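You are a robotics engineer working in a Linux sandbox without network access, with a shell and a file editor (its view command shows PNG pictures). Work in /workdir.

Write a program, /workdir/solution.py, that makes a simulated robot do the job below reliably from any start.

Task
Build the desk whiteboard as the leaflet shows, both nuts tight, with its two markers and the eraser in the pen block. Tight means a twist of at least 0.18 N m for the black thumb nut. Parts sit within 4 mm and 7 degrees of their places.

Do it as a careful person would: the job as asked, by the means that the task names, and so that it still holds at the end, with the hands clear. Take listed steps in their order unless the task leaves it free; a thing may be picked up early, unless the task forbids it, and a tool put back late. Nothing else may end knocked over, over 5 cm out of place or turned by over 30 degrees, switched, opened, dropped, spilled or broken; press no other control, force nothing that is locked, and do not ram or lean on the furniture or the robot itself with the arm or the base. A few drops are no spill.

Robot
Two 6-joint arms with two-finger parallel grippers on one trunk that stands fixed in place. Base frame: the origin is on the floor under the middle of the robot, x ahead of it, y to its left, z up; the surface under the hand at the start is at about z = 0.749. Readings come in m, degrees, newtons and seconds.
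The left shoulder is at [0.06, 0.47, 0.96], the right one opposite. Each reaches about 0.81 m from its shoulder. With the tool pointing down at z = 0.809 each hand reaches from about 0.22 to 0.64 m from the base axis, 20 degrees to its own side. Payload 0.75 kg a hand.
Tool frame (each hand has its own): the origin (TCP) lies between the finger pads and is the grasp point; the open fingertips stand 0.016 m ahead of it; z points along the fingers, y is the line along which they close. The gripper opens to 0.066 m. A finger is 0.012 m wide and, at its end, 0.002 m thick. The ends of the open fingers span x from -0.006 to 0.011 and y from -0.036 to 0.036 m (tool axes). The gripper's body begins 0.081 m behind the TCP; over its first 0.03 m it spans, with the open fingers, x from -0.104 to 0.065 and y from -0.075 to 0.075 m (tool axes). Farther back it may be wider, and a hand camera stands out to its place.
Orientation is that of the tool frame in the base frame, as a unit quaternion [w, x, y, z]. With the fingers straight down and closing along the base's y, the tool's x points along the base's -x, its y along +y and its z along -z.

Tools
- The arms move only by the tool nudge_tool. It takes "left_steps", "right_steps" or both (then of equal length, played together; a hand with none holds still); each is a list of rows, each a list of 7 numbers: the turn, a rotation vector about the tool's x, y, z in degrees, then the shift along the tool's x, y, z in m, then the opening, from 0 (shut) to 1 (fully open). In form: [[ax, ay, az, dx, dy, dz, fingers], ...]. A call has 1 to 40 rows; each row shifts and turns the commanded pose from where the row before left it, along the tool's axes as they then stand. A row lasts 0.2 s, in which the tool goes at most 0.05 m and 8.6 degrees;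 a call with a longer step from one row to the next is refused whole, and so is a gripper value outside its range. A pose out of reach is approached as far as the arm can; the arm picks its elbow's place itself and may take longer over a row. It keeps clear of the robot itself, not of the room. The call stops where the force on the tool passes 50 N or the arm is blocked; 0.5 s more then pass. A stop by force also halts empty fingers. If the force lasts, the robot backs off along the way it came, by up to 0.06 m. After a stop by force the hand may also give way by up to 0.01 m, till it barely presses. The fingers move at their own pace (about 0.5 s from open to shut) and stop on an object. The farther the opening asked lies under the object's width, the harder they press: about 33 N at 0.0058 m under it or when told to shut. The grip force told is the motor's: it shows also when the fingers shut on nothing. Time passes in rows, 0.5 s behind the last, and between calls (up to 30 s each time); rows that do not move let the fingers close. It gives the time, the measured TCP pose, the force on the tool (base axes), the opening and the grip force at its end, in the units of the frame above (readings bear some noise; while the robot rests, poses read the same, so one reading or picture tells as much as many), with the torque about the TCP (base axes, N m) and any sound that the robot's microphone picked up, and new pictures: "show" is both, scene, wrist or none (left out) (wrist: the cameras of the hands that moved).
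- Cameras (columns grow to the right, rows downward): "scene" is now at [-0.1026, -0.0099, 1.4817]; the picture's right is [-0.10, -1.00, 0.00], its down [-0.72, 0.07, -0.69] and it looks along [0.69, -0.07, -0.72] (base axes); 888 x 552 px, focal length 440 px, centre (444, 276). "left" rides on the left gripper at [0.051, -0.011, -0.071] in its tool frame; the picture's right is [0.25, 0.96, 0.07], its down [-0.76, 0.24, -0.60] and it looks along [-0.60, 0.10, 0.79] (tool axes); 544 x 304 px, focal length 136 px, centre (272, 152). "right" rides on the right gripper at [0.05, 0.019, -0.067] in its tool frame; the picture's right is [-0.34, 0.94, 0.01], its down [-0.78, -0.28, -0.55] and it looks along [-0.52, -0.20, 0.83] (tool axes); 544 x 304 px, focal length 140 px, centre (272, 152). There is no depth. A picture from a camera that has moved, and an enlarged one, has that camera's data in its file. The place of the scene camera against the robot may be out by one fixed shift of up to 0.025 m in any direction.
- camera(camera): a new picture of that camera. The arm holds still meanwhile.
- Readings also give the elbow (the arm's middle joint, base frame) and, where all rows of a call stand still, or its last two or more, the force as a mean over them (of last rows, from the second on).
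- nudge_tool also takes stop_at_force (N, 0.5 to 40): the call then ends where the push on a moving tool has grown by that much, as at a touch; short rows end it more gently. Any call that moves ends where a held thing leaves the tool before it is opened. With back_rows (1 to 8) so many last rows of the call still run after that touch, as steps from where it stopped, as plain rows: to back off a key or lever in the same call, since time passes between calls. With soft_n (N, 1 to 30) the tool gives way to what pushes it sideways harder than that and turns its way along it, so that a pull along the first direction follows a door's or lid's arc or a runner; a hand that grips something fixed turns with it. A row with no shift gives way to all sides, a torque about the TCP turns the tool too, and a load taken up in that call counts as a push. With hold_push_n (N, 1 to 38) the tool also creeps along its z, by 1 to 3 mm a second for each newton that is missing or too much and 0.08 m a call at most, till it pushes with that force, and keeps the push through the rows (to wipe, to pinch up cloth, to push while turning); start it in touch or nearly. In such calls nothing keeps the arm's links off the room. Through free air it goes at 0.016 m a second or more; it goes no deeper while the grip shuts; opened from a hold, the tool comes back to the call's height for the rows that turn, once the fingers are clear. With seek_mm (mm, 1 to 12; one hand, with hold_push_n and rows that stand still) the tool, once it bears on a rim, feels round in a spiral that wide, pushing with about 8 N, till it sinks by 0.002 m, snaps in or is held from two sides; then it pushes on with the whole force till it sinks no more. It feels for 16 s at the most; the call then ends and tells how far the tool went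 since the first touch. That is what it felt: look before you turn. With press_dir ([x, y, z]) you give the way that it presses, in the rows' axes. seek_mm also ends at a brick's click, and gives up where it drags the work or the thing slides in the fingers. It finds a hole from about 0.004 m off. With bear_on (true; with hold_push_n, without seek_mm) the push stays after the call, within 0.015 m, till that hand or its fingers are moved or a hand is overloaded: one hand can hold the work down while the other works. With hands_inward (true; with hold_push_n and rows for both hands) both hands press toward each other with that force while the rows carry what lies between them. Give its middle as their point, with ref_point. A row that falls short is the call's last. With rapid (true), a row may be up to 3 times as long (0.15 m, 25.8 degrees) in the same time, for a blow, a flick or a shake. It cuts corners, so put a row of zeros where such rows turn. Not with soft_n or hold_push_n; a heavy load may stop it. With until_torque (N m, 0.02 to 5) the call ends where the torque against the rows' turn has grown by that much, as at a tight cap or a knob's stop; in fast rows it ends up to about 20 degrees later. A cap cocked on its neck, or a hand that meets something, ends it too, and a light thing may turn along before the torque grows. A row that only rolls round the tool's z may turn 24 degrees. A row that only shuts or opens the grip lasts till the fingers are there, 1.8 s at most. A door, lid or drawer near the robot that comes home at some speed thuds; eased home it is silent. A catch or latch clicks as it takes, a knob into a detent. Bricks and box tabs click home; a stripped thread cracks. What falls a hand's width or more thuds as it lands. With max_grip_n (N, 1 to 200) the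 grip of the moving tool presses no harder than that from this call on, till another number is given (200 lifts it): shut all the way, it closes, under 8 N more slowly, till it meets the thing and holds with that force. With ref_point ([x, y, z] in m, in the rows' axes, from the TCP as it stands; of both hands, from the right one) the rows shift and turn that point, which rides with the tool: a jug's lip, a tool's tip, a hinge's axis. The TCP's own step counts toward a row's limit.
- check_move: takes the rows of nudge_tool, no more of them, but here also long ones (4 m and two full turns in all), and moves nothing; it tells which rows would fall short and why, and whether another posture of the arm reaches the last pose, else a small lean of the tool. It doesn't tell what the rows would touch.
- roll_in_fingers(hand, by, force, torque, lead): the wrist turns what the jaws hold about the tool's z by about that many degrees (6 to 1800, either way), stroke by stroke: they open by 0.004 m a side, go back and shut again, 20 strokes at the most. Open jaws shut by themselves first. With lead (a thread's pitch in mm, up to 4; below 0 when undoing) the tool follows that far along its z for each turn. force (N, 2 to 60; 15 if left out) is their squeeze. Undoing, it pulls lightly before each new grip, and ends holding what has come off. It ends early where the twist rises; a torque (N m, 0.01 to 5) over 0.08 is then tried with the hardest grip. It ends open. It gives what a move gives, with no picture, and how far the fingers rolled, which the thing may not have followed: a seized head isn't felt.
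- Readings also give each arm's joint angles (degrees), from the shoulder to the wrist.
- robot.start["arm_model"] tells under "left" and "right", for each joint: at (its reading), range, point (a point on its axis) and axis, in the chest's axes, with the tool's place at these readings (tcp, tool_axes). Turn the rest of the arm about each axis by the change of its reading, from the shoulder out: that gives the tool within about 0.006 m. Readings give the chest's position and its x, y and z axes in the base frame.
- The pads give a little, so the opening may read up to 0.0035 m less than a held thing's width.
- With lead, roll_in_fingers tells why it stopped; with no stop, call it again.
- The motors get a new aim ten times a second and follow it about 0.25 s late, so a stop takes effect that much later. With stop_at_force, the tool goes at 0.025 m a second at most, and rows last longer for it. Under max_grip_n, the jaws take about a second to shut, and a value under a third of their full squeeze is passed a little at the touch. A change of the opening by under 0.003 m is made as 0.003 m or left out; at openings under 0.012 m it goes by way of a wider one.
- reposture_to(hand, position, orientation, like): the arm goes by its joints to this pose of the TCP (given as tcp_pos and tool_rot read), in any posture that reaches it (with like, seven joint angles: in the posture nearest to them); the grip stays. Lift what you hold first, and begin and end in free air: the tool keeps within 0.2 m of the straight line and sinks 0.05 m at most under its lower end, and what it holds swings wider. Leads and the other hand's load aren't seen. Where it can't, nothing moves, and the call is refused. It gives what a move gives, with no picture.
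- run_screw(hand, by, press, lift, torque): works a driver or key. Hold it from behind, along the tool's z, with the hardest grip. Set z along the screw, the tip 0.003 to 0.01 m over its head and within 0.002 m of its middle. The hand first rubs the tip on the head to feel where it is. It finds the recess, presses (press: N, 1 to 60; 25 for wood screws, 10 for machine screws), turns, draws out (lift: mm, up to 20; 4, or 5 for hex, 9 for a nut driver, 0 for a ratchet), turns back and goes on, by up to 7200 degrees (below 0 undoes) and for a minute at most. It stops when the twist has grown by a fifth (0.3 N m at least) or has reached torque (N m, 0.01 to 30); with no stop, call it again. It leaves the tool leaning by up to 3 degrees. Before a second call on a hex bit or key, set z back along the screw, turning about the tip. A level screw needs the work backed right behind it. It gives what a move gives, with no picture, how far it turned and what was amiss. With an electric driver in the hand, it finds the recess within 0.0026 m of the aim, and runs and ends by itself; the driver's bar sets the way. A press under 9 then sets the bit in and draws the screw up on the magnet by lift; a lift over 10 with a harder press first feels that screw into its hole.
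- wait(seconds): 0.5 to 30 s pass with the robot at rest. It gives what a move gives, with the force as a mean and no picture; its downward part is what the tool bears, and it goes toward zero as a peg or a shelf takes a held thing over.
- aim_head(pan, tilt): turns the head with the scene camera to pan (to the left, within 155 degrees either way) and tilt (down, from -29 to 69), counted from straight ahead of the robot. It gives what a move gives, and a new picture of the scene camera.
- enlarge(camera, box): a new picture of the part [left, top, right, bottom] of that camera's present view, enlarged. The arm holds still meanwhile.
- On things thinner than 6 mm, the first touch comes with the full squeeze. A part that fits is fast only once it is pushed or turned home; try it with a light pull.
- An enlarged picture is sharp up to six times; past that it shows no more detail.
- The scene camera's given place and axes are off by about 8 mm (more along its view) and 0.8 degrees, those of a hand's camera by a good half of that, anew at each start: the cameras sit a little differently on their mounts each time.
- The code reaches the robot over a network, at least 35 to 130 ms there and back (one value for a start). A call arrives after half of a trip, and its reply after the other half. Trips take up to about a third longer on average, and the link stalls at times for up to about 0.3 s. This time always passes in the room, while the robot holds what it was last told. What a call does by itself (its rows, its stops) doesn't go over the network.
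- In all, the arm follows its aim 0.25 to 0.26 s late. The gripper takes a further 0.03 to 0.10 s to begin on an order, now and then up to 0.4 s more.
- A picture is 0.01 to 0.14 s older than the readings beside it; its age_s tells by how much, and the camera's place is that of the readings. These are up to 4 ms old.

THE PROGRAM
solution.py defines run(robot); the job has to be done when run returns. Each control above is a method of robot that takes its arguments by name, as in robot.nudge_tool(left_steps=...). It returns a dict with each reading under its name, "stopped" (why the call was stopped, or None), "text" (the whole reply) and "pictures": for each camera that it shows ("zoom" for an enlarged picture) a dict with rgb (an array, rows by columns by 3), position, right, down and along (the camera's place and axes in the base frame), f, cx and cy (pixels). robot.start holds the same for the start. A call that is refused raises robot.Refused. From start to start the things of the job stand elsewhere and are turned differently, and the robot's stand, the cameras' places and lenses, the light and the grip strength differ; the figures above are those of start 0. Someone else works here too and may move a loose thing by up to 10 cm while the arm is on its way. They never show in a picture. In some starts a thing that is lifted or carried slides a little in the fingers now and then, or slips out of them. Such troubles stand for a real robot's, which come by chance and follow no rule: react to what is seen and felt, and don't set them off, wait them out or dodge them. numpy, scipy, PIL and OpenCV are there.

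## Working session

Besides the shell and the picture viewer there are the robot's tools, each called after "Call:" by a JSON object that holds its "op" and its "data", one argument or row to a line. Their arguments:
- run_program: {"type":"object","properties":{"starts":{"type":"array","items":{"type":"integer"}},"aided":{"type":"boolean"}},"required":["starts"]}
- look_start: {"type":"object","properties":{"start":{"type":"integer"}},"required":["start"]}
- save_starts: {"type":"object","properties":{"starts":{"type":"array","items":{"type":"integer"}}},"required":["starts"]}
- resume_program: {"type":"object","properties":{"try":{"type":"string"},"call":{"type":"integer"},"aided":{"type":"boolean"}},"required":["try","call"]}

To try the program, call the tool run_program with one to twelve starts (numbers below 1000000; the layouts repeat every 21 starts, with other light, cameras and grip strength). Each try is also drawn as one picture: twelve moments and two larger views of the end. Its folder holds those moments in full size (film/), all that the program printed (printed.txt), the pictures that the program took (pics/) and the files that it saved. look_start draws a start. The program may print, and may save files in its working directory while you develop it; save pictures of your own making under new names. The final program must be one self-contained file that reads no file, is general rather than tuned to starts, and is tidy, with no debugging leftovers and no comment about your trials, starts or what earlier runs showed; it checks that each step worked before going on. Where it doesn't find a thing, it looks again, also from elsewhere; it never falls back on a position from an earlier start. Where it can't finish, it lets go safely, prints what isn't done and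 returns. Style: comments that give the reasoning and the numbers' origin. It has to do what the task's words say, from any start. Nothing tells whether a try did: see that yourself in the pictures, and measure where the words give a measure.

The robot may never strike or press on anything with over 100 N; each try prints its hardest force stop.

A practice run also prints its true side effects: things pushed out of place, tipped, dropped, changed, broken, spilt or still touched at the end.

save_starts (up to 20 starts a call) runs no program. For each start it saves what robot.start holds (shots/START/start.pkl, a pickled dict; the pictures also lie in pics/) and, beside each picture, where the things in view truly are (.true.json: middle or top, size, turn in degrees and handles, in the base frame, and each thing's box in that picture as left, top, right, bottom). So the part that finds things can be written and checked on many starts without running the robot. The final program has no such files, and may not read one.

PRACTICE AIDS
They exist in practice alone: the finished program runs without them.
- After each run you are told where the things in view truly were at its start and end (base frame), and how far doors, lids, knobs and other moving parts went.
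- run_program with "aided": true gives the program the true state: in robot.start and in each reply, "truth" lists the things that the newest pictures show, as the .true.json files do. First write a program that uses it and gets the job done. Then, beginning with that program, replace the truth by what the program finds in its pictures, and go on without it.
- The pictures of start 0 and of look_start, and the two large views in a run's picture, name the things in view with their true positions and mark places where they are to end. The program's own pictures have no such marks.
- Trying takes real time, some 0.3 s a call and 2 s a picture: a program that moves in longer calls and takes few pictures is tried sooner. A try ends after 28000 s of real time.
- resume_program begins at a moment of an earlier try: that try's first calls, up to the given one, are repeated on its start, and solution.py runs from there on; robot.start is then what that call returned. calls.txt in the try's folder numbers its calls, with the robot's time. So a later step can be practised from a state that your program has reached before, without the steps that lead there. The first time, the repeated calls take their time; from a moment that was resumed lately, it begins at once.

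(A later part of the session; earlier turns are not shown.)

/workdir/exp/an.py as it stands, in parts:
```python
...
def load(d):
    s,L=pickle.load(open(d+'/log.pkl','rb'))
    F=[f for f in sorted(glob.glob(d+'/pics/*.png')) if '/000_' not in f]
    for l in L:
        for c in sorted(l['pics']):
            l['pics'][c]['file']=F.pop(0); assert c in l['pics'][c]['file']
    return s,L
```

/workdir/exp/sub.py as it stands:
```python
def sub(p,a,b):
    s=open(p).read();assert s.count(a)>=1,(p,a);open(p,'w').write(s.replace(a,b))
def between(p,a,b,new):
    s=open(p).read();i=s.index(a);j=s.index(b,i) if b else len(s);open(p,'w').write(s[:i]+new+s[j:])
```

```bash
cd /workdir; sed -n 1,200p exp/mock.py | cut -c1-260; cat all.sh ms.sh x.sh
```

```text
# kinematic stand-in: python3 exp/mock.py START  (runs solution.py with blind fits)
import sys,os,pickle,glob
N=int(sys.argv[1]);n=N%100;os.makedirs('/tmp/mock%d'%N,exist_ok=True);os.chdir('/tmp/mock%d'%N)
exec(compile(open('/workdir/solution.py').read(),'/workdir/solution.py','exec'))
MOCK=True
S=pickle.load(open('/workdir/shots/%d/start.pkl'%n,'rb'))
s0,L0=pickle.load(open('/workdir/data/col/%d/log.pkl'%(42+n%21),'rb'));TR=[]
for r in [s0]+[l['r'] for l in L0]:
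    for t in r.get('truth',[]):
        if 'size' in t and not any(t['name']==u['name'] and t['centre']==u['centre'] for u in TR): TR.append(t)
if N>=100:
    import copy;TR=copy.deepcopy(TR);G=np.random.default_rng(N);f=copy.deepcopy([t for t in TR if 'foot' in t['name']][0])
    while 1:
        x,y,a=G.uniform((.435,-.165,-7),(.58,.135,7));da=a-f['yaw']-90
        C=[np.r_[x,y,0]+rz(da*DEG)@(np.array(t['centre'])-[*f['centre'][:2],0]) for t in TR]
        if all(.225<c[0]<.7 for c,t in zip(C,TR) if t['name'] in KIND): break
    for t,c in zip(TR,C): t['centre']=c.tolist();t['yaw']+=da
    open('pose','w').write('%.0f,%.0f,%.0f'%(x*1e3,y*1e3,a))
S['truth']=TR
class Mock:
    class Refused(Exception): pass
    def __init__(s):
        s.start=S;s.A={k:Arm(s,k) for k in ('left','right')};s.q={k:a.aim for k,a in s.A.items()};s.g={k:.066 for k in s.A};s.t=0;s.r=dict(s.q)
    def rep(s,**k):
        r=dict(stopped=None,text='',t=s.t,truth=TR,pictures={});r.update(k)
        for h,a in s.A.items():
            T=forward(a.nominal,s.r[h]);x,y,z,w=Rotation.from_matrix(T[:3,:3]).as_quat()
            r.update({h+'_tcp_pos':T[:3,3]/1e3,h+'_tool_rot':[w,x,y,z],h+'_joint angles':a.to_readings(s.r[h]),h+'_finger_gap':s.g[h],h+'_ft_force':[0,0,0],h+'_ft_torque':[0,0,0]})
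        return r
    def to(s,h,q): s.q[h]=q;g=burden(q);m=q+SAG*g;B=STICK+RUB*abs(g);s.r[h]=np.clip(s.r[h],m-B,m+B)
    def nudge_tool(s,**k):
        for h,a in s.A.items():
            for r in k.get(h+'_steps',[]):
                assert norm(r[:3])<8.6 and norm(r[3:6])<.05 and 0<=r[6]<=1,r
                s.to(h,backward(a.nominal,forward(a.nominal,s.q[h])@pose(np.array(r[3:6])*1e3,rotation(np.array(r[:3])*DEG)),np.sign(s.q[h][4])));s.t+=.2
                s.g[h]=max(r[6]*.066,WIDTH.get(h,0)/1e3)
        s.t+=.6;return s.rep()
    def reposture_to(s,hand,position,orientation,like): s.to(hand,s.A[hand].from_readings(like));s.t+=1.5;return s.rep()
    def aim_head(s,**k): return s.rep(pictures=S['pictures'])
    def wait(s,seconds): s.t+=seconds;return s.rep()
    def camera(s,camera): return dict(text='',pictures={camera:S['pictures'][camera]})
    def enlarge(s,camera,box):
        p=dict(S['pictures'][camera]);z=p['rgb'].shape[1]/(box[2]-box[0]);p.update(f=p['f']*z,cx=(p['cx']-box[0])*z,cy=(p['cy']-box[1])*z);return dict(text='',pictures={'zoom':p})
WIDTH={}
def _search(self,reach): self.offsets=np.zeros((len(self.uv),5));self.trust=np.full((len(self.uv),5),.75)
Probes.search=_search;colour_share=lambda *a:1
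Logged.fitlog=lambda s,tag,fit,pics,text='':s.say('  fit',tag,fit and fit.support(),text)
Logged.checkpoint=lambda *a:None
if os.path.exists('/workdir/exp/mockx.py'): exec(open('/workdir/exp/mockx.py').read())
run(Mock())
export OMP_NUM_THREADS=1
echo ${@:-0 1 2 3 4 5 6 7 8 9 10 11 12 34 14 15 16 17 18 19} | tr ' ' '\n' | xargs -P2 -n1 python3 /workdir/exp/mock.py
for i in ${@:-0 1 2 3 4 5 6 7 8 9 10 11 12 34 14 15 16 17 18 19}; do echo -n "$i $(cat /tmp/mock$i/pose 2>/dev/null): $(grep -c ===== /tmp/mock$i/out.txt) ho$(grep -c 'hand over' /tmp/mock$i/out.txt) as$(grep -c 'aside' /tmp/mock$i/out.txt) sw$(grep swing /tmp/mock$i/out.txt | awk '{printf " %s/%s",$7,$9}') $(tail -1 /tmp/mock$i/out.txt | cut -d' ' -f4) | "; grep 'SETBACK\|CRASH' /tmp/mock$i/out.txt | cut -c1-200 | head -1; done
cat src/[a-k]_*.py exp/devrun.py exp/hook.py exp/$1.py > solution.py
python3 -c "import ast;ast.parse(open('solution.py').read())"
```

```bash
cd /workdir; grep -v '#DEV' src/f_cell.py | sed -n 140,460p
```

```text
        robot = []
        for arm in self.arms:
            *frames, tool = links(arm.root, arm.q)
            robot += [Body("link", shape, T, margin=4) for shape, T in zip(self.LINK_SHAPES, frames)]
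            camera = np.r_[apply(arm.camera.local, -14 * EZ), 12, 12, 12]
            robot.append(Body("hand", block_of(np.vstack([fingers(arm.gap), PALM[:3], camera])), None, arm.hand, 0.5))
        return self.things() + robot + [self.DECK]

    def snap(self, camera, points=None, most=6.0, border=12):
        """A picture, enlarged at most so many times, that just takes in these points."""
        lens = camera.lens
        if points is not None:
            uv = np.clip(lens.project(np.reshape(points, (-1, 3)))[0], 0, lens.size)
            zoom = min(most, (lens.size / (np.ptp(uv, axis=0) + 2 * border)).min())
            if zoom > 1.15:
                half = lens.size / zoom / 2
                middle = np.clip((uv.min(0) + uv.max(0)) / 2, half, lens.size - half)
                reply = self.robot.enlarge(camera=camera.name, box=np.r_[middle - half, middle + half].tolist())
                return Picture(reply["pictures"]["zoom"], camera)
        return Picture(self.robot.camera(camera=camera.name)["pictures"][camera.name], camera)

    def read_arms(self):
        """Read both arms anew; tells how far a hand has moved since its last reading."""
        before, reply = [arm.hand.T for arm in self.arms], self.robot.wait(seconds=0.5)
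        for arm in self.arms:
            arm.note(reply)
        return max(norm((T - arm.hand.T)[:3, 3]) for T, arm in zip(before, self.arms))

    def still_pictures(self, views):
        # A joint that sticks may give way by millimetres seconds later; the pictures then don't belong together.
        for _ in range(3):
            pictures = [self.snap(*view) for view in views]
            if self.read_arms() < 0.5:
                break
        return pictures

    def sight(self, arm):
        """Find the hand against the things on the desk, and let the calibration learn from it."""
        doubt = 2 * self.calibration.doubt(arm) + spread(1, 0.3)
        pictures, things, others = [self.snap(arm.camera)], self.landmarks(), self.occluders()
        fit = Fit(pictures, things, others, {arm.hand: doubt}, tries=60 if doubt[0, 0] > 30 else 12, spacing=6)
        if fit.support()[1] > 60:
            points = np.vstack([p.points for p in fit.probes])
            nearest = np.argsort(np.linalg.norm(points - arm.camera.T[:3, 3], axis=1))[:len(points) // 2]
            pictures.append(self.snap(arm.camera, np.median(points[nearest], axis=0), 1.8))
            fit = Fit(pictures, things, others, {arm.hand: spread(2, 0.5)}, tries=4, spacing=7)
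            good = fit.support()[0] > 0.52
            if good:
                self.calibration.sights.append(self.calibration.sight(arm, 4 * fit.cov))
                self.calibration.solve()
                return True
        arm.place_hand()
        return False

    def follow_board(self, picture):
        """The board is heavier, but loose as well. The scene camera stays put, so it tells of a shift."""
        before, others = self.eye.T, self.occluders()
        still = Fit([picture], [self.board], others, {}, tries=1, spacing=6)
        moved = Fit([picture], [self.board], others, {self.eye: doubt_about(self.eye, self.board.T, sliding(8, 1.5))}, spacing=6)
        if moved.support()[0] > still.support()[0] + 0.06:
            self.calibration.carry(self.eye.T @ inverse(before))
        else:
            self.eye.T = before

    def survey(self, priors, views, mishap=None):
        """Measure the bodies in priors in new pictures, and the hands that see or hold them as well.

        mishap ({body: covariance}) is a rare, bigger move; it is believed where it fits clearly better."""
        pictures, others = self.still_pictures(views), self.occluders()
        involved = {node for body in [*priors, *(p.camera for p in pictures)] for node in body.chain()}
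        arms = [arm for arm in self.arms if arm.hand in involved]
        seen = [*priors, *(b for b in self.landmarks() if b not in priors)]
        priors = {**priors, **{arm.hand: arm.doubt + arm.play() for arm in arms}}
        before = {node: node.local for node in priors}
        fit = Fit(pictures, seen, others, priors, tries=10, spacing=7)
        if mishap:
            usual = {node: node.local for node in priors}
            put_back(before)
            rare = Fit(pictures, seen, others, {**priors, **mishap}, tries=24, spacing=7)
            if rare.merit() > fit.merit() + 5:
                fit = rare
            else:
                put_back(usual)
        for arm in arms:
            arm.trim()
        return fit

    # Moving.

    def obstacles(self, arm=None, without=()):
        """All that stands in an arm's way; with arm None, the other arm is left out."""
        sets = [placed(np.eye(4), TRUNK)]
        if self.board.found:
            sets += [boxes_of([b for b in self.resting() if b not in without]), placed(self.board.T, surroundings(self.scale))]
            sets += [placed(T, part.shape.hulls) for part in self.parts if part not in without for T in part.haunts]
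        else:
            sets.append(placed(np.eye(4), spans((200, 1200, -1200, 1200, 0, 1000))))      # no part stands higher
        if arm:
            other = arm.twin
            sets.append(arm_boxes(other.root, other.q, other.gap, other.load if other.load not in without else None, 4))
        return joined(sets)

    def go(self, arm, goal, margin=28.0, pace=0.85):
        """Free travel to a posture. Close to its ends the way may be as narrow as they are."""
        if arm.lost_track:
            arm.relax()
        elif arm.lag() > 14:
            arm.lost_track = True
            raise Setback(f"the {arm.name} hand is caught on something")
        arm.refresh()
        arm.root, arm.way_out = arm.base, None
        arm.place_hand()
        start, fixed = arm.planned, self.obstacles(arm)
        gap = arm.gap if arm.load else max(arm.gap, arm.opening)

        def room(q):
            return clearance(arm_boxes(arm.root, q, gap, arm.load), fixed, margin + 1)

        ends = np.array([start, goal])
        narrow = np.minimum(room(ends) - 1.5, 0.4 * margin)
        least = min(0, slack(ends).min() - 1)

        def free(a, b):
            q = a + np.linspace(0, 1, int(np.abs(b - a) @ LEVER / 22) + 2)[:, None] * (b - a)
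            away = np.linalg.norm((q[:, None] - ends) * LEVER, axis=2)
            need = np.minimum(margin, (narrow + 0.15 * away).min(1))
            return (slack(q).min() >= least and (room(q[::4]) >= need[::4]).all() and (room(q) >= need).all()
                    and own_room(q, arm.load).min() > 0)

        def exits(q):
            T = forward(arm.root, q)
            return [backward(arm.root, up(back(T, a), b), np.sign(q[4])) for a, b in ((50, 0), (0, 70), (50, 90), (30, 200))]

        while not (corners := route(start, goal, free, exits)):
            margin, narrow = 0.65 * margin, np.minimum(narrow, 0.26 * margin)
            if margin < 10:
                raise Setback(f"the {arm.name} arm has no free way")
        arm.bias = arm.bias * math.exp(-norm((goal - start) * LEVER) / 400)
        arm.travel(corners, pace * (0.7 if arm.load else 1))
        arm.way_out = forward(arm.root, goal)
        if self.calibration:
            arm.doubt = 3 * self.calibration.doubt(arm) + spread(0.5, 0.1)

    def park(self, arm):
        # Out to its side, where it hides nothing from the scene camera and leaves the desk to the other arm.
        q = np.array([12 * arm.side, -20, 100, 0, 75, 0]) * DEG
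        if arm.flip < 0:
            q[3:5] = math.copysign(150 * DEG, arm.planned[3]), -q[4]
        q[5] = np.clip(arm.planned[5], -2.5, 2.5)
        if norm((q - arm.planned) * LEVER) > 60:
            self.go(arm, q)

    def viewpoints(self, arm, targets, distances, margin, count=400):
        """Random postures from which the hand's camera looks down on one of the targets."""
        target = np.reshape(targets, (-1, 3))[RANDOM.integers(np.size(targets) // 3, size=count)]
        R = leaning_down(85, count)
        # The fingers fill the bottom of the picture, so the target is put a little over its middle.
        sight = R @ arm.mount[:3, :3] @ unit(np.array([0, -0.3, 1]))
        T = poses(target - RANDOM.uniform(*distances, (count, 1)) * sight - R @ arm.mount[:3, 3], R)
        q = np.vstack([backward(arm.base, T[sight[:, 2] < -0.6], flip) for flip in SIDES])
        q = q[ease(q) > 5]
        q = q[own_room(q) > 5]
        return q[clearance(arm_boxes(arm.base, q, OPEN, arm.load), self.obstacles(arm), margin + 1) > margin]

    def tour(self, arm):
        """Look at the board from postures that differ widely, till the arm's errors are known."""
        targets = [self.spot(x, arm.side * y, 0) for x in (-110, -50, 10) for y in (-20, 80, 180, 260)]
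        been, good = [], sum(sight[0] is arm for sight in self.calibration.sights)
        for _ in range(18):
            margin = 35 + 45 / (1 + good) ** 2
            q = self.viewpoints(arm, targets, (170, 280), margin, 900)
            way = np.abs(q - arm.planned).max(1) + 0.5 * (q[:, 4] * arm.flip < 0)
            news = np.linalg.norm((q[:, None] - np.array(been)) * [2, 2, 1.5, 0.8, 1, 0.6], axis=2).min(1) if been else 0
            been.append(q[np.argmax(np.minimum(news, 2.2) - 0.5 * way)])
            self.go(arm, been[-1], margin - 5)
            good += self.sight(arm)
            if good >= 10:
                return self.park(arm)
        raise Setback(f"the {arm.name} hand's camera does not make out the board")
```

```bash
cd /workdir; ls shots | tr '\n' ' '; cat exp/devrun.py | cut -c1-240; cat exp/hook.py | cut -c1-200; cat exp/full.py; cat exp/ed.py
```

```text
0 1 10 11 12 14 15 16 17 18 19 2 200 201 202 203 204 205 206 207 208 21 210 211 212 213 214 215 216 217 218 219 22 220 221 222 224 225 226 227 228 229 231 232 233 234 235 236 237 238 239 240 241 3 34 4 5 6 7 8 88 9 
import pickle,time,os,json,sys,traceback,glob
np.set_printoptions(precision=2,suppress=True,linewidth=200)
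def draw(fit,pic,k=1,gamma=0.7):
    im=np.clip(255*(pic.rgb[...,::-1]/255.)**gamma,0,255).astype(np.uint8);im=cv2.resize(im,None,fx=k,fy=k,interpolation=cv2.INTER_CUBIC)
    for p in (fit.probes if fit else []):
        if p.picture is pic:
            for uv,a in zip(p.uv,p.agreement()):
                cv2.circle(im,tuple(int(x) for x in np.rint(((uv+.5)*k-.5)*8)),8,(0,255,0) if a>.5 else (0,200,255) if a>.2 else (0,0,255),-1,cv2.LINE_AA,3)
    return im
def tw(A,B): return twist_between(A,B)*[1,1,1,1/DEG,1/DEG,1/DEG]
class Logged:
    def __init__(s,robot):
        s._r=robot;s.start=robot.start;s.Refused=robot.Refused;s.log=[];s.tag='';s.extra={};s.out=open('out.txt','w');s.t=0;s.truth=[];s.t0=time.time();s.base=0;s.cell=None
        os.makedirs('fit',exist_ok=True)
    def say(s,*a):
        print('[%d t%.0f w%.0f c%.0f]'%(s.base+len(s.log),s.t,time.time()-s.t0,time.process_time()),*a,file=s.out);s.out.flush()
    def fitlog(s,tag,fit,pics,text='',big=False):
        if fit: s.say('  fit',tag,'sup %.2f %d'%fit.support(),text)
        if big: return cv2.imwrite('fit/%04d_%s.jpg'%(s.base+len(s.log),tag),draw(fit,pics[0]))
        ims=[draw(fit,p) for p in pics];ims=[cv2.resize(i,(700,int(700*i.shape[0]/i.shape[1])),interpolation=cv2.INTER_AREA if i.shape[1]>700 else cv2.INTER_CUBIC) for i in ims]
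        G=np.zeros((436*((len(ims)+1)//2),1400 if len(ims)>1 else 700,3),np.uint8)
        for k,i in enumerate(ims): G[k//2*436:k//2*436+min(436,i.shape[0]),k%2*700:k%2*700+700]=i[:436]
        cv2.imwrite('fit/%04d_%s.jpg'%(s.base+len(s.log),tag.replace(' ','_')),G,[cv2.IMWRITE_JPEG_QUALITY,85])
    def __getattr__(s,name):
        f=getattr(s._r,name)
        def call(**k):
            t0=time.time();r=f(**k);s.t=r.get('t',s.t);s.last=r
            s.log.append(dict(n=s.base+len(s.log)+1,name=name,tag=s.tag,args=k,extra=dict(s.extra),r={a:b for a,b in r.items() if a!='pictures'},dt=time.time()-t0,pics={c:{a:b for a,b in p.items() if a!='rgb'} for c,p in r.get('pictures',{}
            if r.get('truth'): s.truth=r['truth']
            odd=[l for l in r['text'].split('\n') if l and not l.startswith(('t:','left_','right_','chest','head pan','left joints','right joints','taken')) and 'of its own' not in l]
            if odd: s.say('  !!',name,odd)
            return r
        return call
    def save(s): pickle.dump(({a:({c:{x:y for x,y in p.items() if x!='rgb'} for c,p in b.items()} if a=='pictures' else b) for a,b in s.start.items()},s.log),open('log.pkl','wb'))
    def checkpoint(s,cell,tag):
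        class P(pickle.Pickler):
            def persistent_id(_,o):
                if o is s: return 'robot'
                n=getattr(o,'__name__',None) if callable(o) else None
                if isinstance(n,str) and globals().get(n) is o and getattr(o,'__module__',None)==Body.__module__: return n
        P(open('state_%s_%d.pkl'%(tag.replace(' ','_'),s.base+len(s.log)),'wb')).dump(cell);s.save()
    def restore(s,path):
        class U(pickle.Unpickler):
            def persistent_load(_,n): return s if n=='robot' else globals()[n]
        s.base=int(path.split('_')[-1][:-4]);return U(open(path,'rb')).load()
KIND={'grooved post':'post','cross rail':'rail','cork strip':'cork','white panel':'panel','top bar':'bar','yellow sign':'sign','pen block':'block','slim blue marker':'marker','slim red marker':'marker','green eraser':'eraser','black thumb n
def true_pose(t):
    return pose([t['centre'][0]*1e3,t['centre'][1]*1e3,t['foot_top_z'][0]*1e3],rz((t['yaw']+(-90 if 'post' in t['name'] else 90))*DEG))
def cheat(cell,T):
    f=[t for t in T if 'foot' in t['name']][0];sc=[t for t in T if 'framing' in t['name']][0]['size'][0]/.76
    E=cell.eye.T;cell.rescale(sc);cell.board.T=true_pose(f);cell.eye.T=E
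    for t in T:
        if t['name'] in KIND and t['tilt']<2:
            k=KIND[t['name']];p=Part(t['name'].replace('slim ','') if k=='marker' else k,globals()[k+'_shape'],sc,cell.board);p.T=true_pose(t);p.found=True;cell.parts.append(p)
MERITS=[];real_run=globals().get('run')
def run(robot):
    R=Logged(robot);g=globals();g['print']=lambda *a,**k:(__builtins__['print'] if isinstance(__builtins__,dict) else __builtins__.print)(*a,**{'file':R.out,**k})
    try: main(R)
    except Exception as e: R.say('CRASH',repr(e),' < '.join('%s:%d'%(f.name,f.lineno) for f in traceback.extract_tb(e.__traceback__)[::-1]))
    R.say('END');R.save()
def resume(R,pattern,only=None):
    b=R.restore(glob.glob('/workdir/runs/'+pattern)[0])
    if not b.done: b.persist(b.clear_the_back)
    for name in [n for n in STEPS if n not in b.done][:only]:
        R.say('=====',name);b.persist(lambda:b.step(name));R.checkpoint(b,name)
_made=made
def made(recipe,scale):
    s=_made(recipe,scale);s.key=(recipe.__name__,float(scale));return s
_pinit=Picture.__init__
def _pi(self,data,camera): _pinit(self,data,camera);self.meta={a:b for a,b in data.items() if a!='rgb'}
Picture.__init__=_pi
_SH={}
def _dump(R,obj,path):
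    class P(pickle.Pickler):
        def persistent_id(_,o):
            if o is R: return 'robot'
            if isinstance(o,Shape) and hasattr(o,'key'): return o.key
            n=getattr(o,'__name__',None) if callable(o) else None
            if isinstance(n,str) and globals().get(n) is o and getattr(o,'__module__',None)==Body.__module__: return n
    P(open(path,'wb')).dump(obj)
def _load(R,path):
    class U(pickle.Unpickler):
        def persistent_load(_,n):
            if isinstance(n,tuple):
                if n not in _SH: _SH[n]=made(globals()[n[0]],n[1])
                return _SH[n]
            return R if n=='robot' else globals()[n]
    return U(open(path,'rb')).load()
def _cp(s,b,tag): _dump(s,b,'state_%s_%d.pkl'%(tag.replace(' ','_'),s.base+len(s.log)));s.save()
def _rs(s,path): s.base=int(path.split('_')[-1][:-4]);return _load(s,path)
Logged.checkpoint=_cp;Logged.restore=_rs
_survey0=Cell.survey;_still0=Cell.still_pictures;_ARGS=[None]
def _survey1(self,priors,views,mishap=None):
    _ARGS[0]=(priors,mishap)
    try: return _survey0(self,priors,views,mishap)
    finally: _ARGS[0]=None
def _still1(self,views):
    pics=_still0(self,views);R=self.robot
    if isinstance(R,Logged):
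        os.makedirs('case',exist_ok=True);_dump(R,(self,_ARGS[0],[(p.camera,p.meta) for p in pics]),'case/%04d_%s.pkl'%(R.base+len(R.log),R.tag if _ARGS[0] else 'inspect'))
    return pics
Cell.survey=_survey1;Cell.still_pictures=_still1
_ga=Logged.__getattr__
def _ga1(s,name):
    f=_ga(s,name)
    def call(**k):
        r=f(**k)
        for c in sorted(r.get('pictures',{})): r['pictures'][c]['k']=s.__dict__.setdefault('np',0);s.np+=1
        return r
    return call
Logged.__getattr__=_ga1
def main(R): real_run(R)
exec(open('/workdir/exp/sub.py').read())
import re
def rep(f,a,b):
    p='/workdir/src/'+f+'.py';s=open(p).read();assert s.count(a)==1,(f,a,s.count(a));open(p,'w').write(s.replace(a,b))
def btw(f,a,z,b):
    p='/workdir/src/'+f+'.py';s=open(p).read();assert s.count(a)==1,(f,a,s.count(a));i=s.index(a);j=s.index(z,i+1);open(p,'w').write(s[:i]+b+s[j:])
```

```bash
cd /workdir; grep -v '#DEV' src/e_arm.py
```

```text
OPEN = 66.0
FULL, WEAK = 200, 4      # limits of the grip (N): none, and one that lets a part pivot between the fingers
# A joint sags under the arm's weight, and its friction, which grows with that load, holds it behind
# its command. Degrees per N m, degrees, degrees per N m: fitted to commands against readings, they
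# tell where the hand comes to rest to about a millimetre.
SAG = np.array([0, 0.14, 0.108, 0.48, 0.33, 4]) * DEG
STICK = np.array([0.12, 0.06, 0.33, 0.13, 0.18, 0.19]) * DEG
RUB = np.array([0, 0.091, 0.02, 0.1, 0, 0]) * DEG


def burden(q):
    """The torque of the arm's weight on each joint (N m), from a lumped mass on each long link and the hand."""
    _, fore, rolled, _, tool = links(np.eye(4), q)
    J, torque = joint_twists(np.eye(4), q), np.zeros(6)
    for kg, point, joints in ((0.8, 0.7 * fore[:3, 3], 2), (0.75, 0.35 * fore[:3, 3] + 0.65 * rolled[:3, 3], 3),
                              (0.9, apply(tool, (-8, 0, -105)), 6)):
        x, y, _ = point - tool[:3, 3]
        torque[:joints] -= 9.81e-3 * kg * (J[2] + J[3] * y - J[4] * x)[:joints]
    return torque


class Setback(Exception):
    """A step did not work; the caller may try it another way."""


class Stopped(Setback):
    """An arm's move has been cut short."""


class Arm:
    """One arm: its command, its readings and where its hand truly is."""

    def __init__(self, robot, name):
        self.robot, self.name = robot, name
        self.side = 1 if name == "left" else -1
        self.nominal = pose((60, 470 * self.side, 960))
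        self.base = self.root = self.nominal      # calibrated shoulder; the same, trimmed for the place at hand
        self.zero = np.zeros(6)                   # true joint angles less the read ones
        self.aim = self.from_readings(robot.start["arm_model"][name]["at"])
        self.wish, self.drive, self.bias = self.aim, np.zeros(6), np.zeros(6)
        self.opening, self.squeeze, self.load, self.lost_track = OPEN, FULL, None, True
        self.nudges = 0                           # calls since the command was last set by the joints
        self.twin = None                          # the other arm
        self.way_out = None                       # a pose in free air, a straight line away from the work at hand
        self.hand, self.doubt = Body(name + " hand"), spread(10, 4)
        self.note(robot.start)
        data = robot.start["pictures"][name]
        self.mount = inverse(forward(self.nominal, self.aim)) @ camera_pose(data)
        self.camera = Camera(name, data, self.mount, self.hand)

    @property
    def q(self):
        return self.read + self.zero

    @property
    def planned(self):
        return self.wish + self.zero

    @property
    def flip(self):
        return 1 if self.planned[4] > 0 else -1

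    def from_readings(self, angles):
        return np.array(angles)[[0, 1, 3, 4, 5, 6]] * np.array([-self.side, 1, 1, -self.side, 1, -self.side]) * DEG

    def to_readings(self, q):
        angles = q / DEG * np.array([-self.side, 1, 1, -self.side, 1, -self.side])
        return np.insert(angles, 2, 0).tolist()

    def note(self, reply):
        # Joints read to 0.1 degrees (1 mm at the hand), the tool's place to 0.1 mm: use both.
        q = self.from_readings(reply[self.name + "_joint angles"])
        w, x, y, z = reply[self.name + "_tool_rot"]
        told = pose(1000 * np.array(reply[self.name + "_tcp_pos"]), Rotation.from_quat([x, y, z, w]).as_matrix())
        J, weight = joint_twists(self.nominal, q), 1 / np.r_[[0.1] * 3, [0.06 * DEG] * 3] ** 2
        miss = twist_between(forward(self.nominal, q), told)
        self.read = q + np.linalg.solve((J.T * weight) @ J + np.eye(6) / (0.04 * DEG) ** 2, J.T @ (weight * miss))
        self.gap = 1000 * reply[self.name + "_finger_gap"]
        self.force = np.array(reply[self.name + "_ft_force"])
        self.torque = np.array(reply[self.name + "_ft_torque"])
        self.place_hand()

    def place_hand(self):
        self.hand.T = forward(self.root, self.q)

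    def trim(self):
        """Take over a hand pose that pictures have corrected, for the moves close by."""
        self.root = self.hand.T @ inverse(forward(self.root, self.q)) @ self.root
        self.doubt = spread(0.6, 0.15)

    def play(self):
        """Covariance of the hand from the waist: its zero error fades as the elbow straightens from 35 degrees."""
        fade = np.clip((40 - self.q[2] / DEG) / 20, 0, 1)
        swing = joint_twists(self.root, self.q)[:, 0] * (0.05 * DEG + 0.7 * fade * abs(self.zero[0]))
        return np.outer(swing, swing)

    def lag(self):
        return norm((self.hand.T - forward(self.root, self.planned))[:3, 3])

    def posture(self, T):
        return backward(self.root, T, self.flip)

    def send(self, aims):
        """One row of nudge_tool for each aim, or more where a step is too long for one."""
        steps, last = [], self.aim
        for aim in aims:
            step = twist_between(forward(self.nominal, last), forward(self.nominal, aim))
            n = 1 + int(max(norm(step[:3]) / 49, norm(step[3:]) / (8.4 * DEG)))
            steps += [last + (aim - last) * (k + 1) / n for k in range(n)]
            last = aim
        for first in range(0, len(steps), 40):
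            path = forward(self.nominal, np.array([self.aim] + steps[first:first + 40]))
            rows = [np.r_[rotation_vector(S[:3, :3]) / DEG, S[:3, 3] / 1000, self.opening / OPEN].tolist()
                    for S in inverse(path[:-1]) @ path[1:]]
            reply = self.robot.nudge_tool(**{self.name + "_steps": rows}, max_grip_n=self.squeeze)
            self.aim, self.nudges = steps[first:first + 40][-1], self.nudges + 1
            if reply["stopped"]:
                self.twin.nudges = math.inf       # a stop also moves its command, to where it has sagged
            if self.squeeze == WEAK and "left the tool" in (reply["stopped"] or ""):
                # Weak fingers are slow and lose touch with a pivoting part at times, which does no harm.
                self.command(self.aim)
            else:
                self.heed(reply)

    def command(self, aim):
        """Set the command by the joints. Rows only change it, so this is also the way to make it known."""
        T = forward(self.nominal, aim)
        x, y, z, w = Rotation.from_matrix(T[:3, :3]).as_quat().tolist()
        self.lost_track = True      # in case the move is refused
        self.heed(self.robot.reposture_to(hand=self.name, position=(T[:3, 3] / 1000).tolist(),
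                                          orientation=[w, x, y, z], like=self.to_readings(aim)))
        self.aim, self.lost_track, self.nudges = aim, False, 0

    def refresh(self):
        """The command strays from the sum of its rows by some hundredths of a degree a call: set it anew at times."""
        if self.nudges > 10:
            self.command(self.aim)

    def command_any(self, postures):
        """Go to the first of these postures that the robot finds a way to."""
        for q in postures:
            try:
                self.command(self.aim_for(q))
                return q
            except self.robot.Refused:
                continue
        raise Setback(f"the {self.name} wrist does not turn over")

    def heed(self, reply):
        self.note(reply)
        if reply["stopped"]:
            self.aim = self.wish = self.read
            self.lost_track = True
            if self.way_out is None:
                self.way_out = up(back(self.hand.T, 30), 30)
            raise Stopped(f"the {self.name} arm was stopped: {reply['stopped']}")

    def relax(self):
        """Command the posture that the arm has, so that it presses on nothing."""
        self.bias, self.drive, self.wish = np.zeros(6), np.zeros(6), self.read
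        self.command(self.aim_for(self.q))

    def aim_for(self, q):
        """The command that brings the joints to q next, against friction and sag."""
        wish = q - self.zero
        self.drive = np.clip(self.drive + (wish - self.wish) / (0.1 * DEG), -1, 1)
        self.wish = wish
        load = burden(wish)
        return wish + (STICK + RUB * np.abs(load)) * self.drive - SAG * load - self.bias

    def follow(self, postures, learn=0.0, opening=None):
        """Go through these postures, one a row, once the fingers have that opening.

        In free air, learn a share of what is missed at the end."""
        pause, self.opening = ([], self.opening) if opening is None else ([self.aim], opening)
        self.send(pause + [self.aim_for(q) for q in postures])
        self.bias = np.clip(self.bias + learn * (self.read - self.wish), -1.2 * DEG, 1.2 * DEG)

    def leg(self, a, b, pace):
        """Postures along a straight leg in joint space; pace 1 is a row's limit."""
        t = np.linspace(0, 1, 41)
        T = forward(self.root, a + t[:, None] * (b - a))
        step = twist_between(T[:-1], T[1:])
        rows = np.maximum(np.linalg.norm(step[:, :3], axis=1) / 47, np.linalg.norm(step[:, 3:], axis=1) / (8 * DEG))
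        rows = np.r_[0, np.cumsum(np.maximum(rows, np.abs(b - a).max() / 40 / (14 * DEG)))]
        return [a + s * (b - a) for s in np.interp(eased(rows[-1] / pace) * rows[-1], rows, t)]

    def line(self, goal, step=8.0, start=None):
        """Postures along a straight line of the tool, at about so many mm a row."""
        start = forward(self.root, self.planned) if start is None else start
        way = twist_between(start, goal)
        rows = max(norm(way[:3]) + 200 * norm(way[3:]), effort(self.posture(goal) - self.posture(start)) / 2) / step
        postures = [self.posture(twisted(start, s * way)) for s in eased(rows)]
        if np.abs(np.diff([self.posture(start)] + postures, axis=0)).max() > 25 * DEG:
            raise Setback(f"the {self.name} arm can't follow a straight line here")
        return postures

    def arrive(self, goal, onward, good, tries=5):
        """Come to rest at a pose, as if on the way onward from there, till good() holds.

        A short correction only makes the joints stick and jump. So each of them is drawn back a
        little and brought in the same way again, which repeats to about 0.6 mm."""
        q = self.posture(goal)
        run = q - self.posture(shifted(goal, -onward))
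        run = np.copysign(np.maximum(np.abs(run), 0.22 * DEG), run)
        for n in range(tries):
            self.follow([q - k * run for k in (0.7, 1, 1, 0.55, 0.2, 0)], 0.35)
            if good():
                return True
        return False

    def travel(self, corners, pace):
        # Rows leave the posture to the arm, which may choose another one where the wrist passes
        # straight (the two rolls then share an axis). That stretch is made by the joints.
        rows = []
        for a, b in zip(corners, corners[1:]):
            if a[4] * b[4] < 0:
                before, *beyond = (a + np.clip((k * np.sign(b[4]) * DEG - a[4]) / (b[4] - a[4]), 0, 1) * (b - a)
                                   for k in (-12, 12, 18, 9, 25))
                self.follow(rows + self.leg(a, before, pace))
                rows, a = [], self.command_any(beyond)
            rows += self.leg(a, b, pace)
        self.follow(rows, 0.3)

    def grip(self, opening):
        self.opening, self.squeeze = float(np.clip(opening, 0, OPEN)), FULL
        self.send([self.aim] * 2)


def effort(step):
    """How far the busiest joint alone would move the fingers in this step.

    The joints trail their commands by different times. So where they work against each other, the
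    fingers stray from their way by up to a quarter of a row's effort."""
    return (np.abs(step) * LEVER * (1, 1, 1, 1, 1, 0.7)).max(-1)


def gently(postures):
    """The way through these postures, from the first one, in rows with an effort of 15 mm."""
    rows = np.r_[0, np.cumsum(effort(np.diff(postures, axis=0)))] / 15
    return np.column_stack([np.interp(eased(rows[-1]) * rows[-1], rows, joint) for joint in postures.T])


def eased(rows):
    """Shares of a way for about that many rows at full speed, with a soft start and end."""
    n = int(math.ceil(rows + 1.2))
    speed = np.minimum(1, np.minimum(np.arange(n) + 1, n - np.arange(n)) / 2.5)
    return np.cumsum(speed) / speed.sum()
```

```bash
cd /workdir; python3 -c "
import pickle;S=pickle.load(open('shots/0/start.pkl','rb'));print(S['arm_model']['right']['range'])"; grep -v '#DEV' src/a_geometry.py
```

```text
[[-175.0, 175.0], [-104.0, 70.0], [0.0, 0.0], [2.0, 178.0], [-175.0, 175.0], [-105.0, 126.0], [-175.0, 175.0]]
import collections
import itertools
import math

import cv2
import numpy as np
from scipy.spatial.transform import Rotation

cv2.setNumThreads(1)

# ----------------------------------------------------------------------------
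# Geometry. Lengths are in mm and angles in radians, except at the robot's
# interface. A pose is a 4x4 matrix; a twist is (shift, rotation vector) in
# world axes, about the origin of the pose that it is applied to.
# ----------------------------------------------------------------------------
DEG = math.pi / 180
EX, EY, EZ = np.eye(3)


def rx(a):
    c, s = math.cos(a), math.sin(a)
    return np.array([[1.0, 0, 0], [0, c, -s], [0, s, c]])


def ry(a):
    c, s = math.cos(a), math.sin(a)
    return np.array([[c, 0, s], [0, 1.0, 0], [-s, 0, c]])


def rz(a):
    c, s = math.cos(a), math.sin(a)
    return np.array([[c, -s, 0], [s, c, 0], [0, 0, 1.0]])


def rotation(v):
    return cv2.Rodrigues(np.asarray(v, float))[0]


def rotation_vector(R):
    return Rotation.from_matrix(R).as_rotvec()


def unit(v):
    return v / (np.linalg.norm(v, axis=-1, keepdims=True) + 1e-12)


def norm(v):
    return float(np.linalg.norm(v))


def best_of(cost):
    return np.unravel_index(np.argmin(cost), cost.shape)


def pose(p=(0, 0, 0), R=None):
    T = np.eye(4)
    T[:3, 3] = p
    if R is not None:
        T[:3, :3] = R
    return T


def poses(p, R):
    T = np.zeros(R.shape[:-2] + (4, 4))
    T[..., :3, :3], T[..., :3, 3], T[..., 3, 3] = R, p, 1
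    return T


def inverse(T):
    return np.linalg.inv(T)


def apply(T, points):
    return np.asarray(points) @ T[:3, :3].T + T[:3, 3]


def shifted(T, by):
    return poses(T[..., :3, 3] + by, T[..., :3, :3])


def back(T, by=42.0):
    """A tool pose drawn back along the fingers; after 42 mm their tips clear any of the parts."""
    return shifted(T, -by * T[..., :3, 2])


def up(T, by):
    return shifted(T, by * EZ)


def twisted(T, twist):
    return pose(T[:3, 3] + twist[:3], rotation(twist[3:]) @ T[:3, :3])


def twist_between(A, B):
    turn = rotation_vector(B[..., :3, :3] @ np.swapaxes(A[..., :3, :3], -1, -2))
    return np.concatenate([B[..., :3, 3] - A[..., :3, 3], turn], -1)


def turned_about(T, point, R):
    return pose(point + R @ (T[:3, 3] - point), R @ T[:3, :3])


def heading(T):
    return math.atan2(T[1, 0] - T[0, 1], T[0, 0] + T[1, 1])


def spread(mm, degrees):
    """Covariance of a twist from standard deviations (one for all axes, or three)."""
    return np.diag(np.r_[np.ones(3) * mm, np.ones(3) * degrees * DEG] ** 2 + 1e-12)


def doubt_about(body, T, cov):
    """A covariance that is given in the frame T, as one of the body's twist."""
    R = T[:3, :3]
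    A = np.block([[R, np.cross(R.T, body.T[:3, 3] - T[:3, 3]).T], [0 * R, R]])
    return A @ cov @ A.T


class Shape:
    """A thing as the cameras see it (short edge pieces) and as it takes up room (boxes, rods)."""

    PIECE = 1.5

    def __init__(self, scale=1.0):
        self.scale = scale
        self.pieces, self.boxes, self.rods = [], [], []

    def _add(self, points, along, reach, radius=0.0, sides=(EZ * 0, EZ * 0), share=1.0):
        # A piece: middle, direction, half length, radius of its rounding, the two faces
        # that the rounding joins, its number of siblings and a lot for thinning them out.
        n = len(points)
        lot = (0.618 * np.arange(n) + 0.1) % 1 / share
        s = self.scale
        self.pieces.append(np.column_stack([
            points * s, np.broadcast_to(along, (n, 3)), np.broadcast_to(reach, n) * s,
            np.full(n, radius * s), np.tile(np.r_[sides], (n, 1)), np.full(n, n), lot]))

    def edge(self, a, b, radius=0.0, sides=(EZ * 0, EZ * 0), share=1.0):
        a, b = np.array(a, float), np.array(b, float)
        length = norm(b - a)
        n = max(1, int(length / self.PIECE - 0.5))
        t = (np.arange(n) + 1) / (n + 1)
        for r in ((radius, -radius) if radius else (0.0,)):
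            self._add(a + t[:, None] * (b - a), (b - a) / length,
                      np.minimum(t, 1 - t) * length * 0.8, r, sides, share)

    def ring(self, x, y, z, radius):
        n = max(12, int(2 * math.pi * radius / self.PIECE))
        a = 2 * math.pi * np.arange(n) / n
        out = np.column_stack([np.cos(a), np.sin(a), 0 * a])
        self._add(radius * out + (x, y, z), np.cross(EZ, out), 0.2 * radius)

    def outline(self, corners, z):
        for a, b in zip(corners, corners[1:] + corners[:1]):
            self.edge((*a, z), (*b, z))

    def opening(self, x, y, z, wide, long):
        self.outline([(x + i * wide / 2, y + j * long / 2) for i, j in ((-1, -1), (1, -1), (1, 1), (-1, 1))], z)

    def slat(self, quarter, high, bevel):
        """The edges of a bar along y, from the corners in a quarter of its plan. Those that run along y are bevelled."""
        half = quarter + [(-x, y) for x, y in quarter[::-1]]
        plan = half + [(-x, -y) for x, y in half]
        for (x, y), (u, v) in zip(plan, plan[1:] + plan[:1]):
            self.edge((x, y, bevel), (x, y, high - bevel))
            for inset, z in ((bevel, 0), (bevel, high), (0, bevel), (0, high - bevel))[:4 if x == u else 2]:
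                self.edge((x - inset * np.sign(x), y, z), (u - inset * np.sign(u), v, z), share=0.5 if x == u else 1)

    def solid(self, x, y, z0, z1, wide, long, radius=0.0):
        self.boxes.append(np.array([x, y, (z0 + z1) / 2, wide / 2, long / 2, (z1 - z0) / 2, radius]) * self.scale)

    def box(self, x, y, z0, z1, wide, long, radius=0.0):
        self.solid(x, y, z0, z1, wide, long, radius)
        middle = np.array([x, y, (z0 + z1) / 2])
        half = np.diag([wide / 2 - radius, long / 2 - radius, (z1 - z0) / 2 - radius])
        for k, i, j in itertools.product(range(3), (-1, 1), (-1, 1)):
            u, v = i * half[(k + 1) % 3], j * half[(k + 2) % 3]
            self.edge(middle + u + v - half[k], middle + u + v + half[k], radius, (unit(u), unit(v)))

    def rod(self, x, y, z0, z1, radius, rings=(0, 1)):
        self.rods.append(np.array([x, y, z0, z1, radius]) * self.scale)
        self.edge((x, y, z0), (x, y, z1), radius)
        for k in rings:
            self.ring(x, y, (z0, z1)[k], radius)

    def done(self):
        self.pieces = np.vstack(self.pieces) if self.pieces else np.zeros((0, 16))
        self.boxes = np.array(self.boxes).reshape(-1, 7)
        self.rods = np.array(self.rods).reshape(-1, 5)
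        x, y, z0, z1, r = self.rods.T
        # Every solid as a box (middle, half sizes), for the coarser questions of room.
        self.hulls = np.vstack([self.boxes[:, :6], np.column_stack([x, y, (z0 + z1) / 2, r, r, (z1 - z0) / 2])])
        self.low = (self.hulls[:, :3] - self.hulls[:, 3:]).min(0)
        self.high = (self.hulls[:, :3] + self.hulls[:, 3:]).max(0)
        self.middle = (self.low + self.high) / 2
        self.corners = np.array(list(itertools.product(*zip(self.low, self.high))))
        return self

    def hides(self, eye, points, margin):
        """Which points (own frame) lie behind this shape from eye; margin grows the solids."""
        ray = points - eye
        ray[np.abs(ray) < 1e-9] = 1e-9

        def through(middle, half, ray):
            a, b = (middle - half - eye) / ray, (middle + half - eye) / ray
            return np.maximum(np.minimum(a, b).max(1), 0), np.minimum(np.maximum(a, b).min(1), 1)

        near = np.flatnonzero(np.less(*through(self.middle, self.high - self.middle + 1 + abs(margin), ray)))
        hidden = np.zeros(len(points), bool)
        if not len(near):
            return hidden
        ray = ray[near]
        for box in self.boxes:
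            if (np.abs(eye - box[:3]) > box[3:6] + 8).any():     # a camera's own housing hides nothing from it
                hidden[near] |= np.less(*through(box[:3], box[3:6] + margin - 0.33 * box[6], ray))
        for x, y, z0, z1, r in self.rods:
            enter, leave = through(np.array([x, y, (z0 + z1) / 2]), np.array([r, r, (z1 - z0) / 2]) + margin, ray)
            o = eye[:2] - (x, y)
            a, b = (ray[:, :2] ** 2).sum(1), ray[:, :2] @ o
            root = np.sqrt(np.maximum(b * b - a * (o @ o - (r + margin) ** 2), 0))
            hidden[near] |= np.maximum(enter, (-b - root) / a) < np.minimum(leave, (-b + root) / a)
        return hidden


class Body:
    """Something with a pose, possibly carried by another body. Cameras are bodies without a shape."""

    def __init__(self, name, shape=None, T=None, parent=None, margin=-0.06):
        self.name, self.shape, self.parent, self.margin = name, shape, parent, margin
        self.local = np.eye(4) if T is None else T

    @property
    def T(self):
        return self.local if self.parent is None else self.parent.T @ self.local

    @T.setter
    def T(self, T):
        self.local = T if self.parent is None else inverse(self.parent.T) @ T

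    @property
    def middle(self):
        return apply(self.T, self.shape.middle)

    def attach(self, parent):
        T = self.T
        self.parent = parent
        self.T = T

    def chain(self):
        return [self] + (self.parent.chain() if self.parent else [])


def corners(body):
    return apply(body.T, body.shape.corners)


def around(points, by):
    return np.vstack([np.reshape(points, (-1, 3)) + by * side * axis for axis in np.eye(3) for side in SIDES])
```

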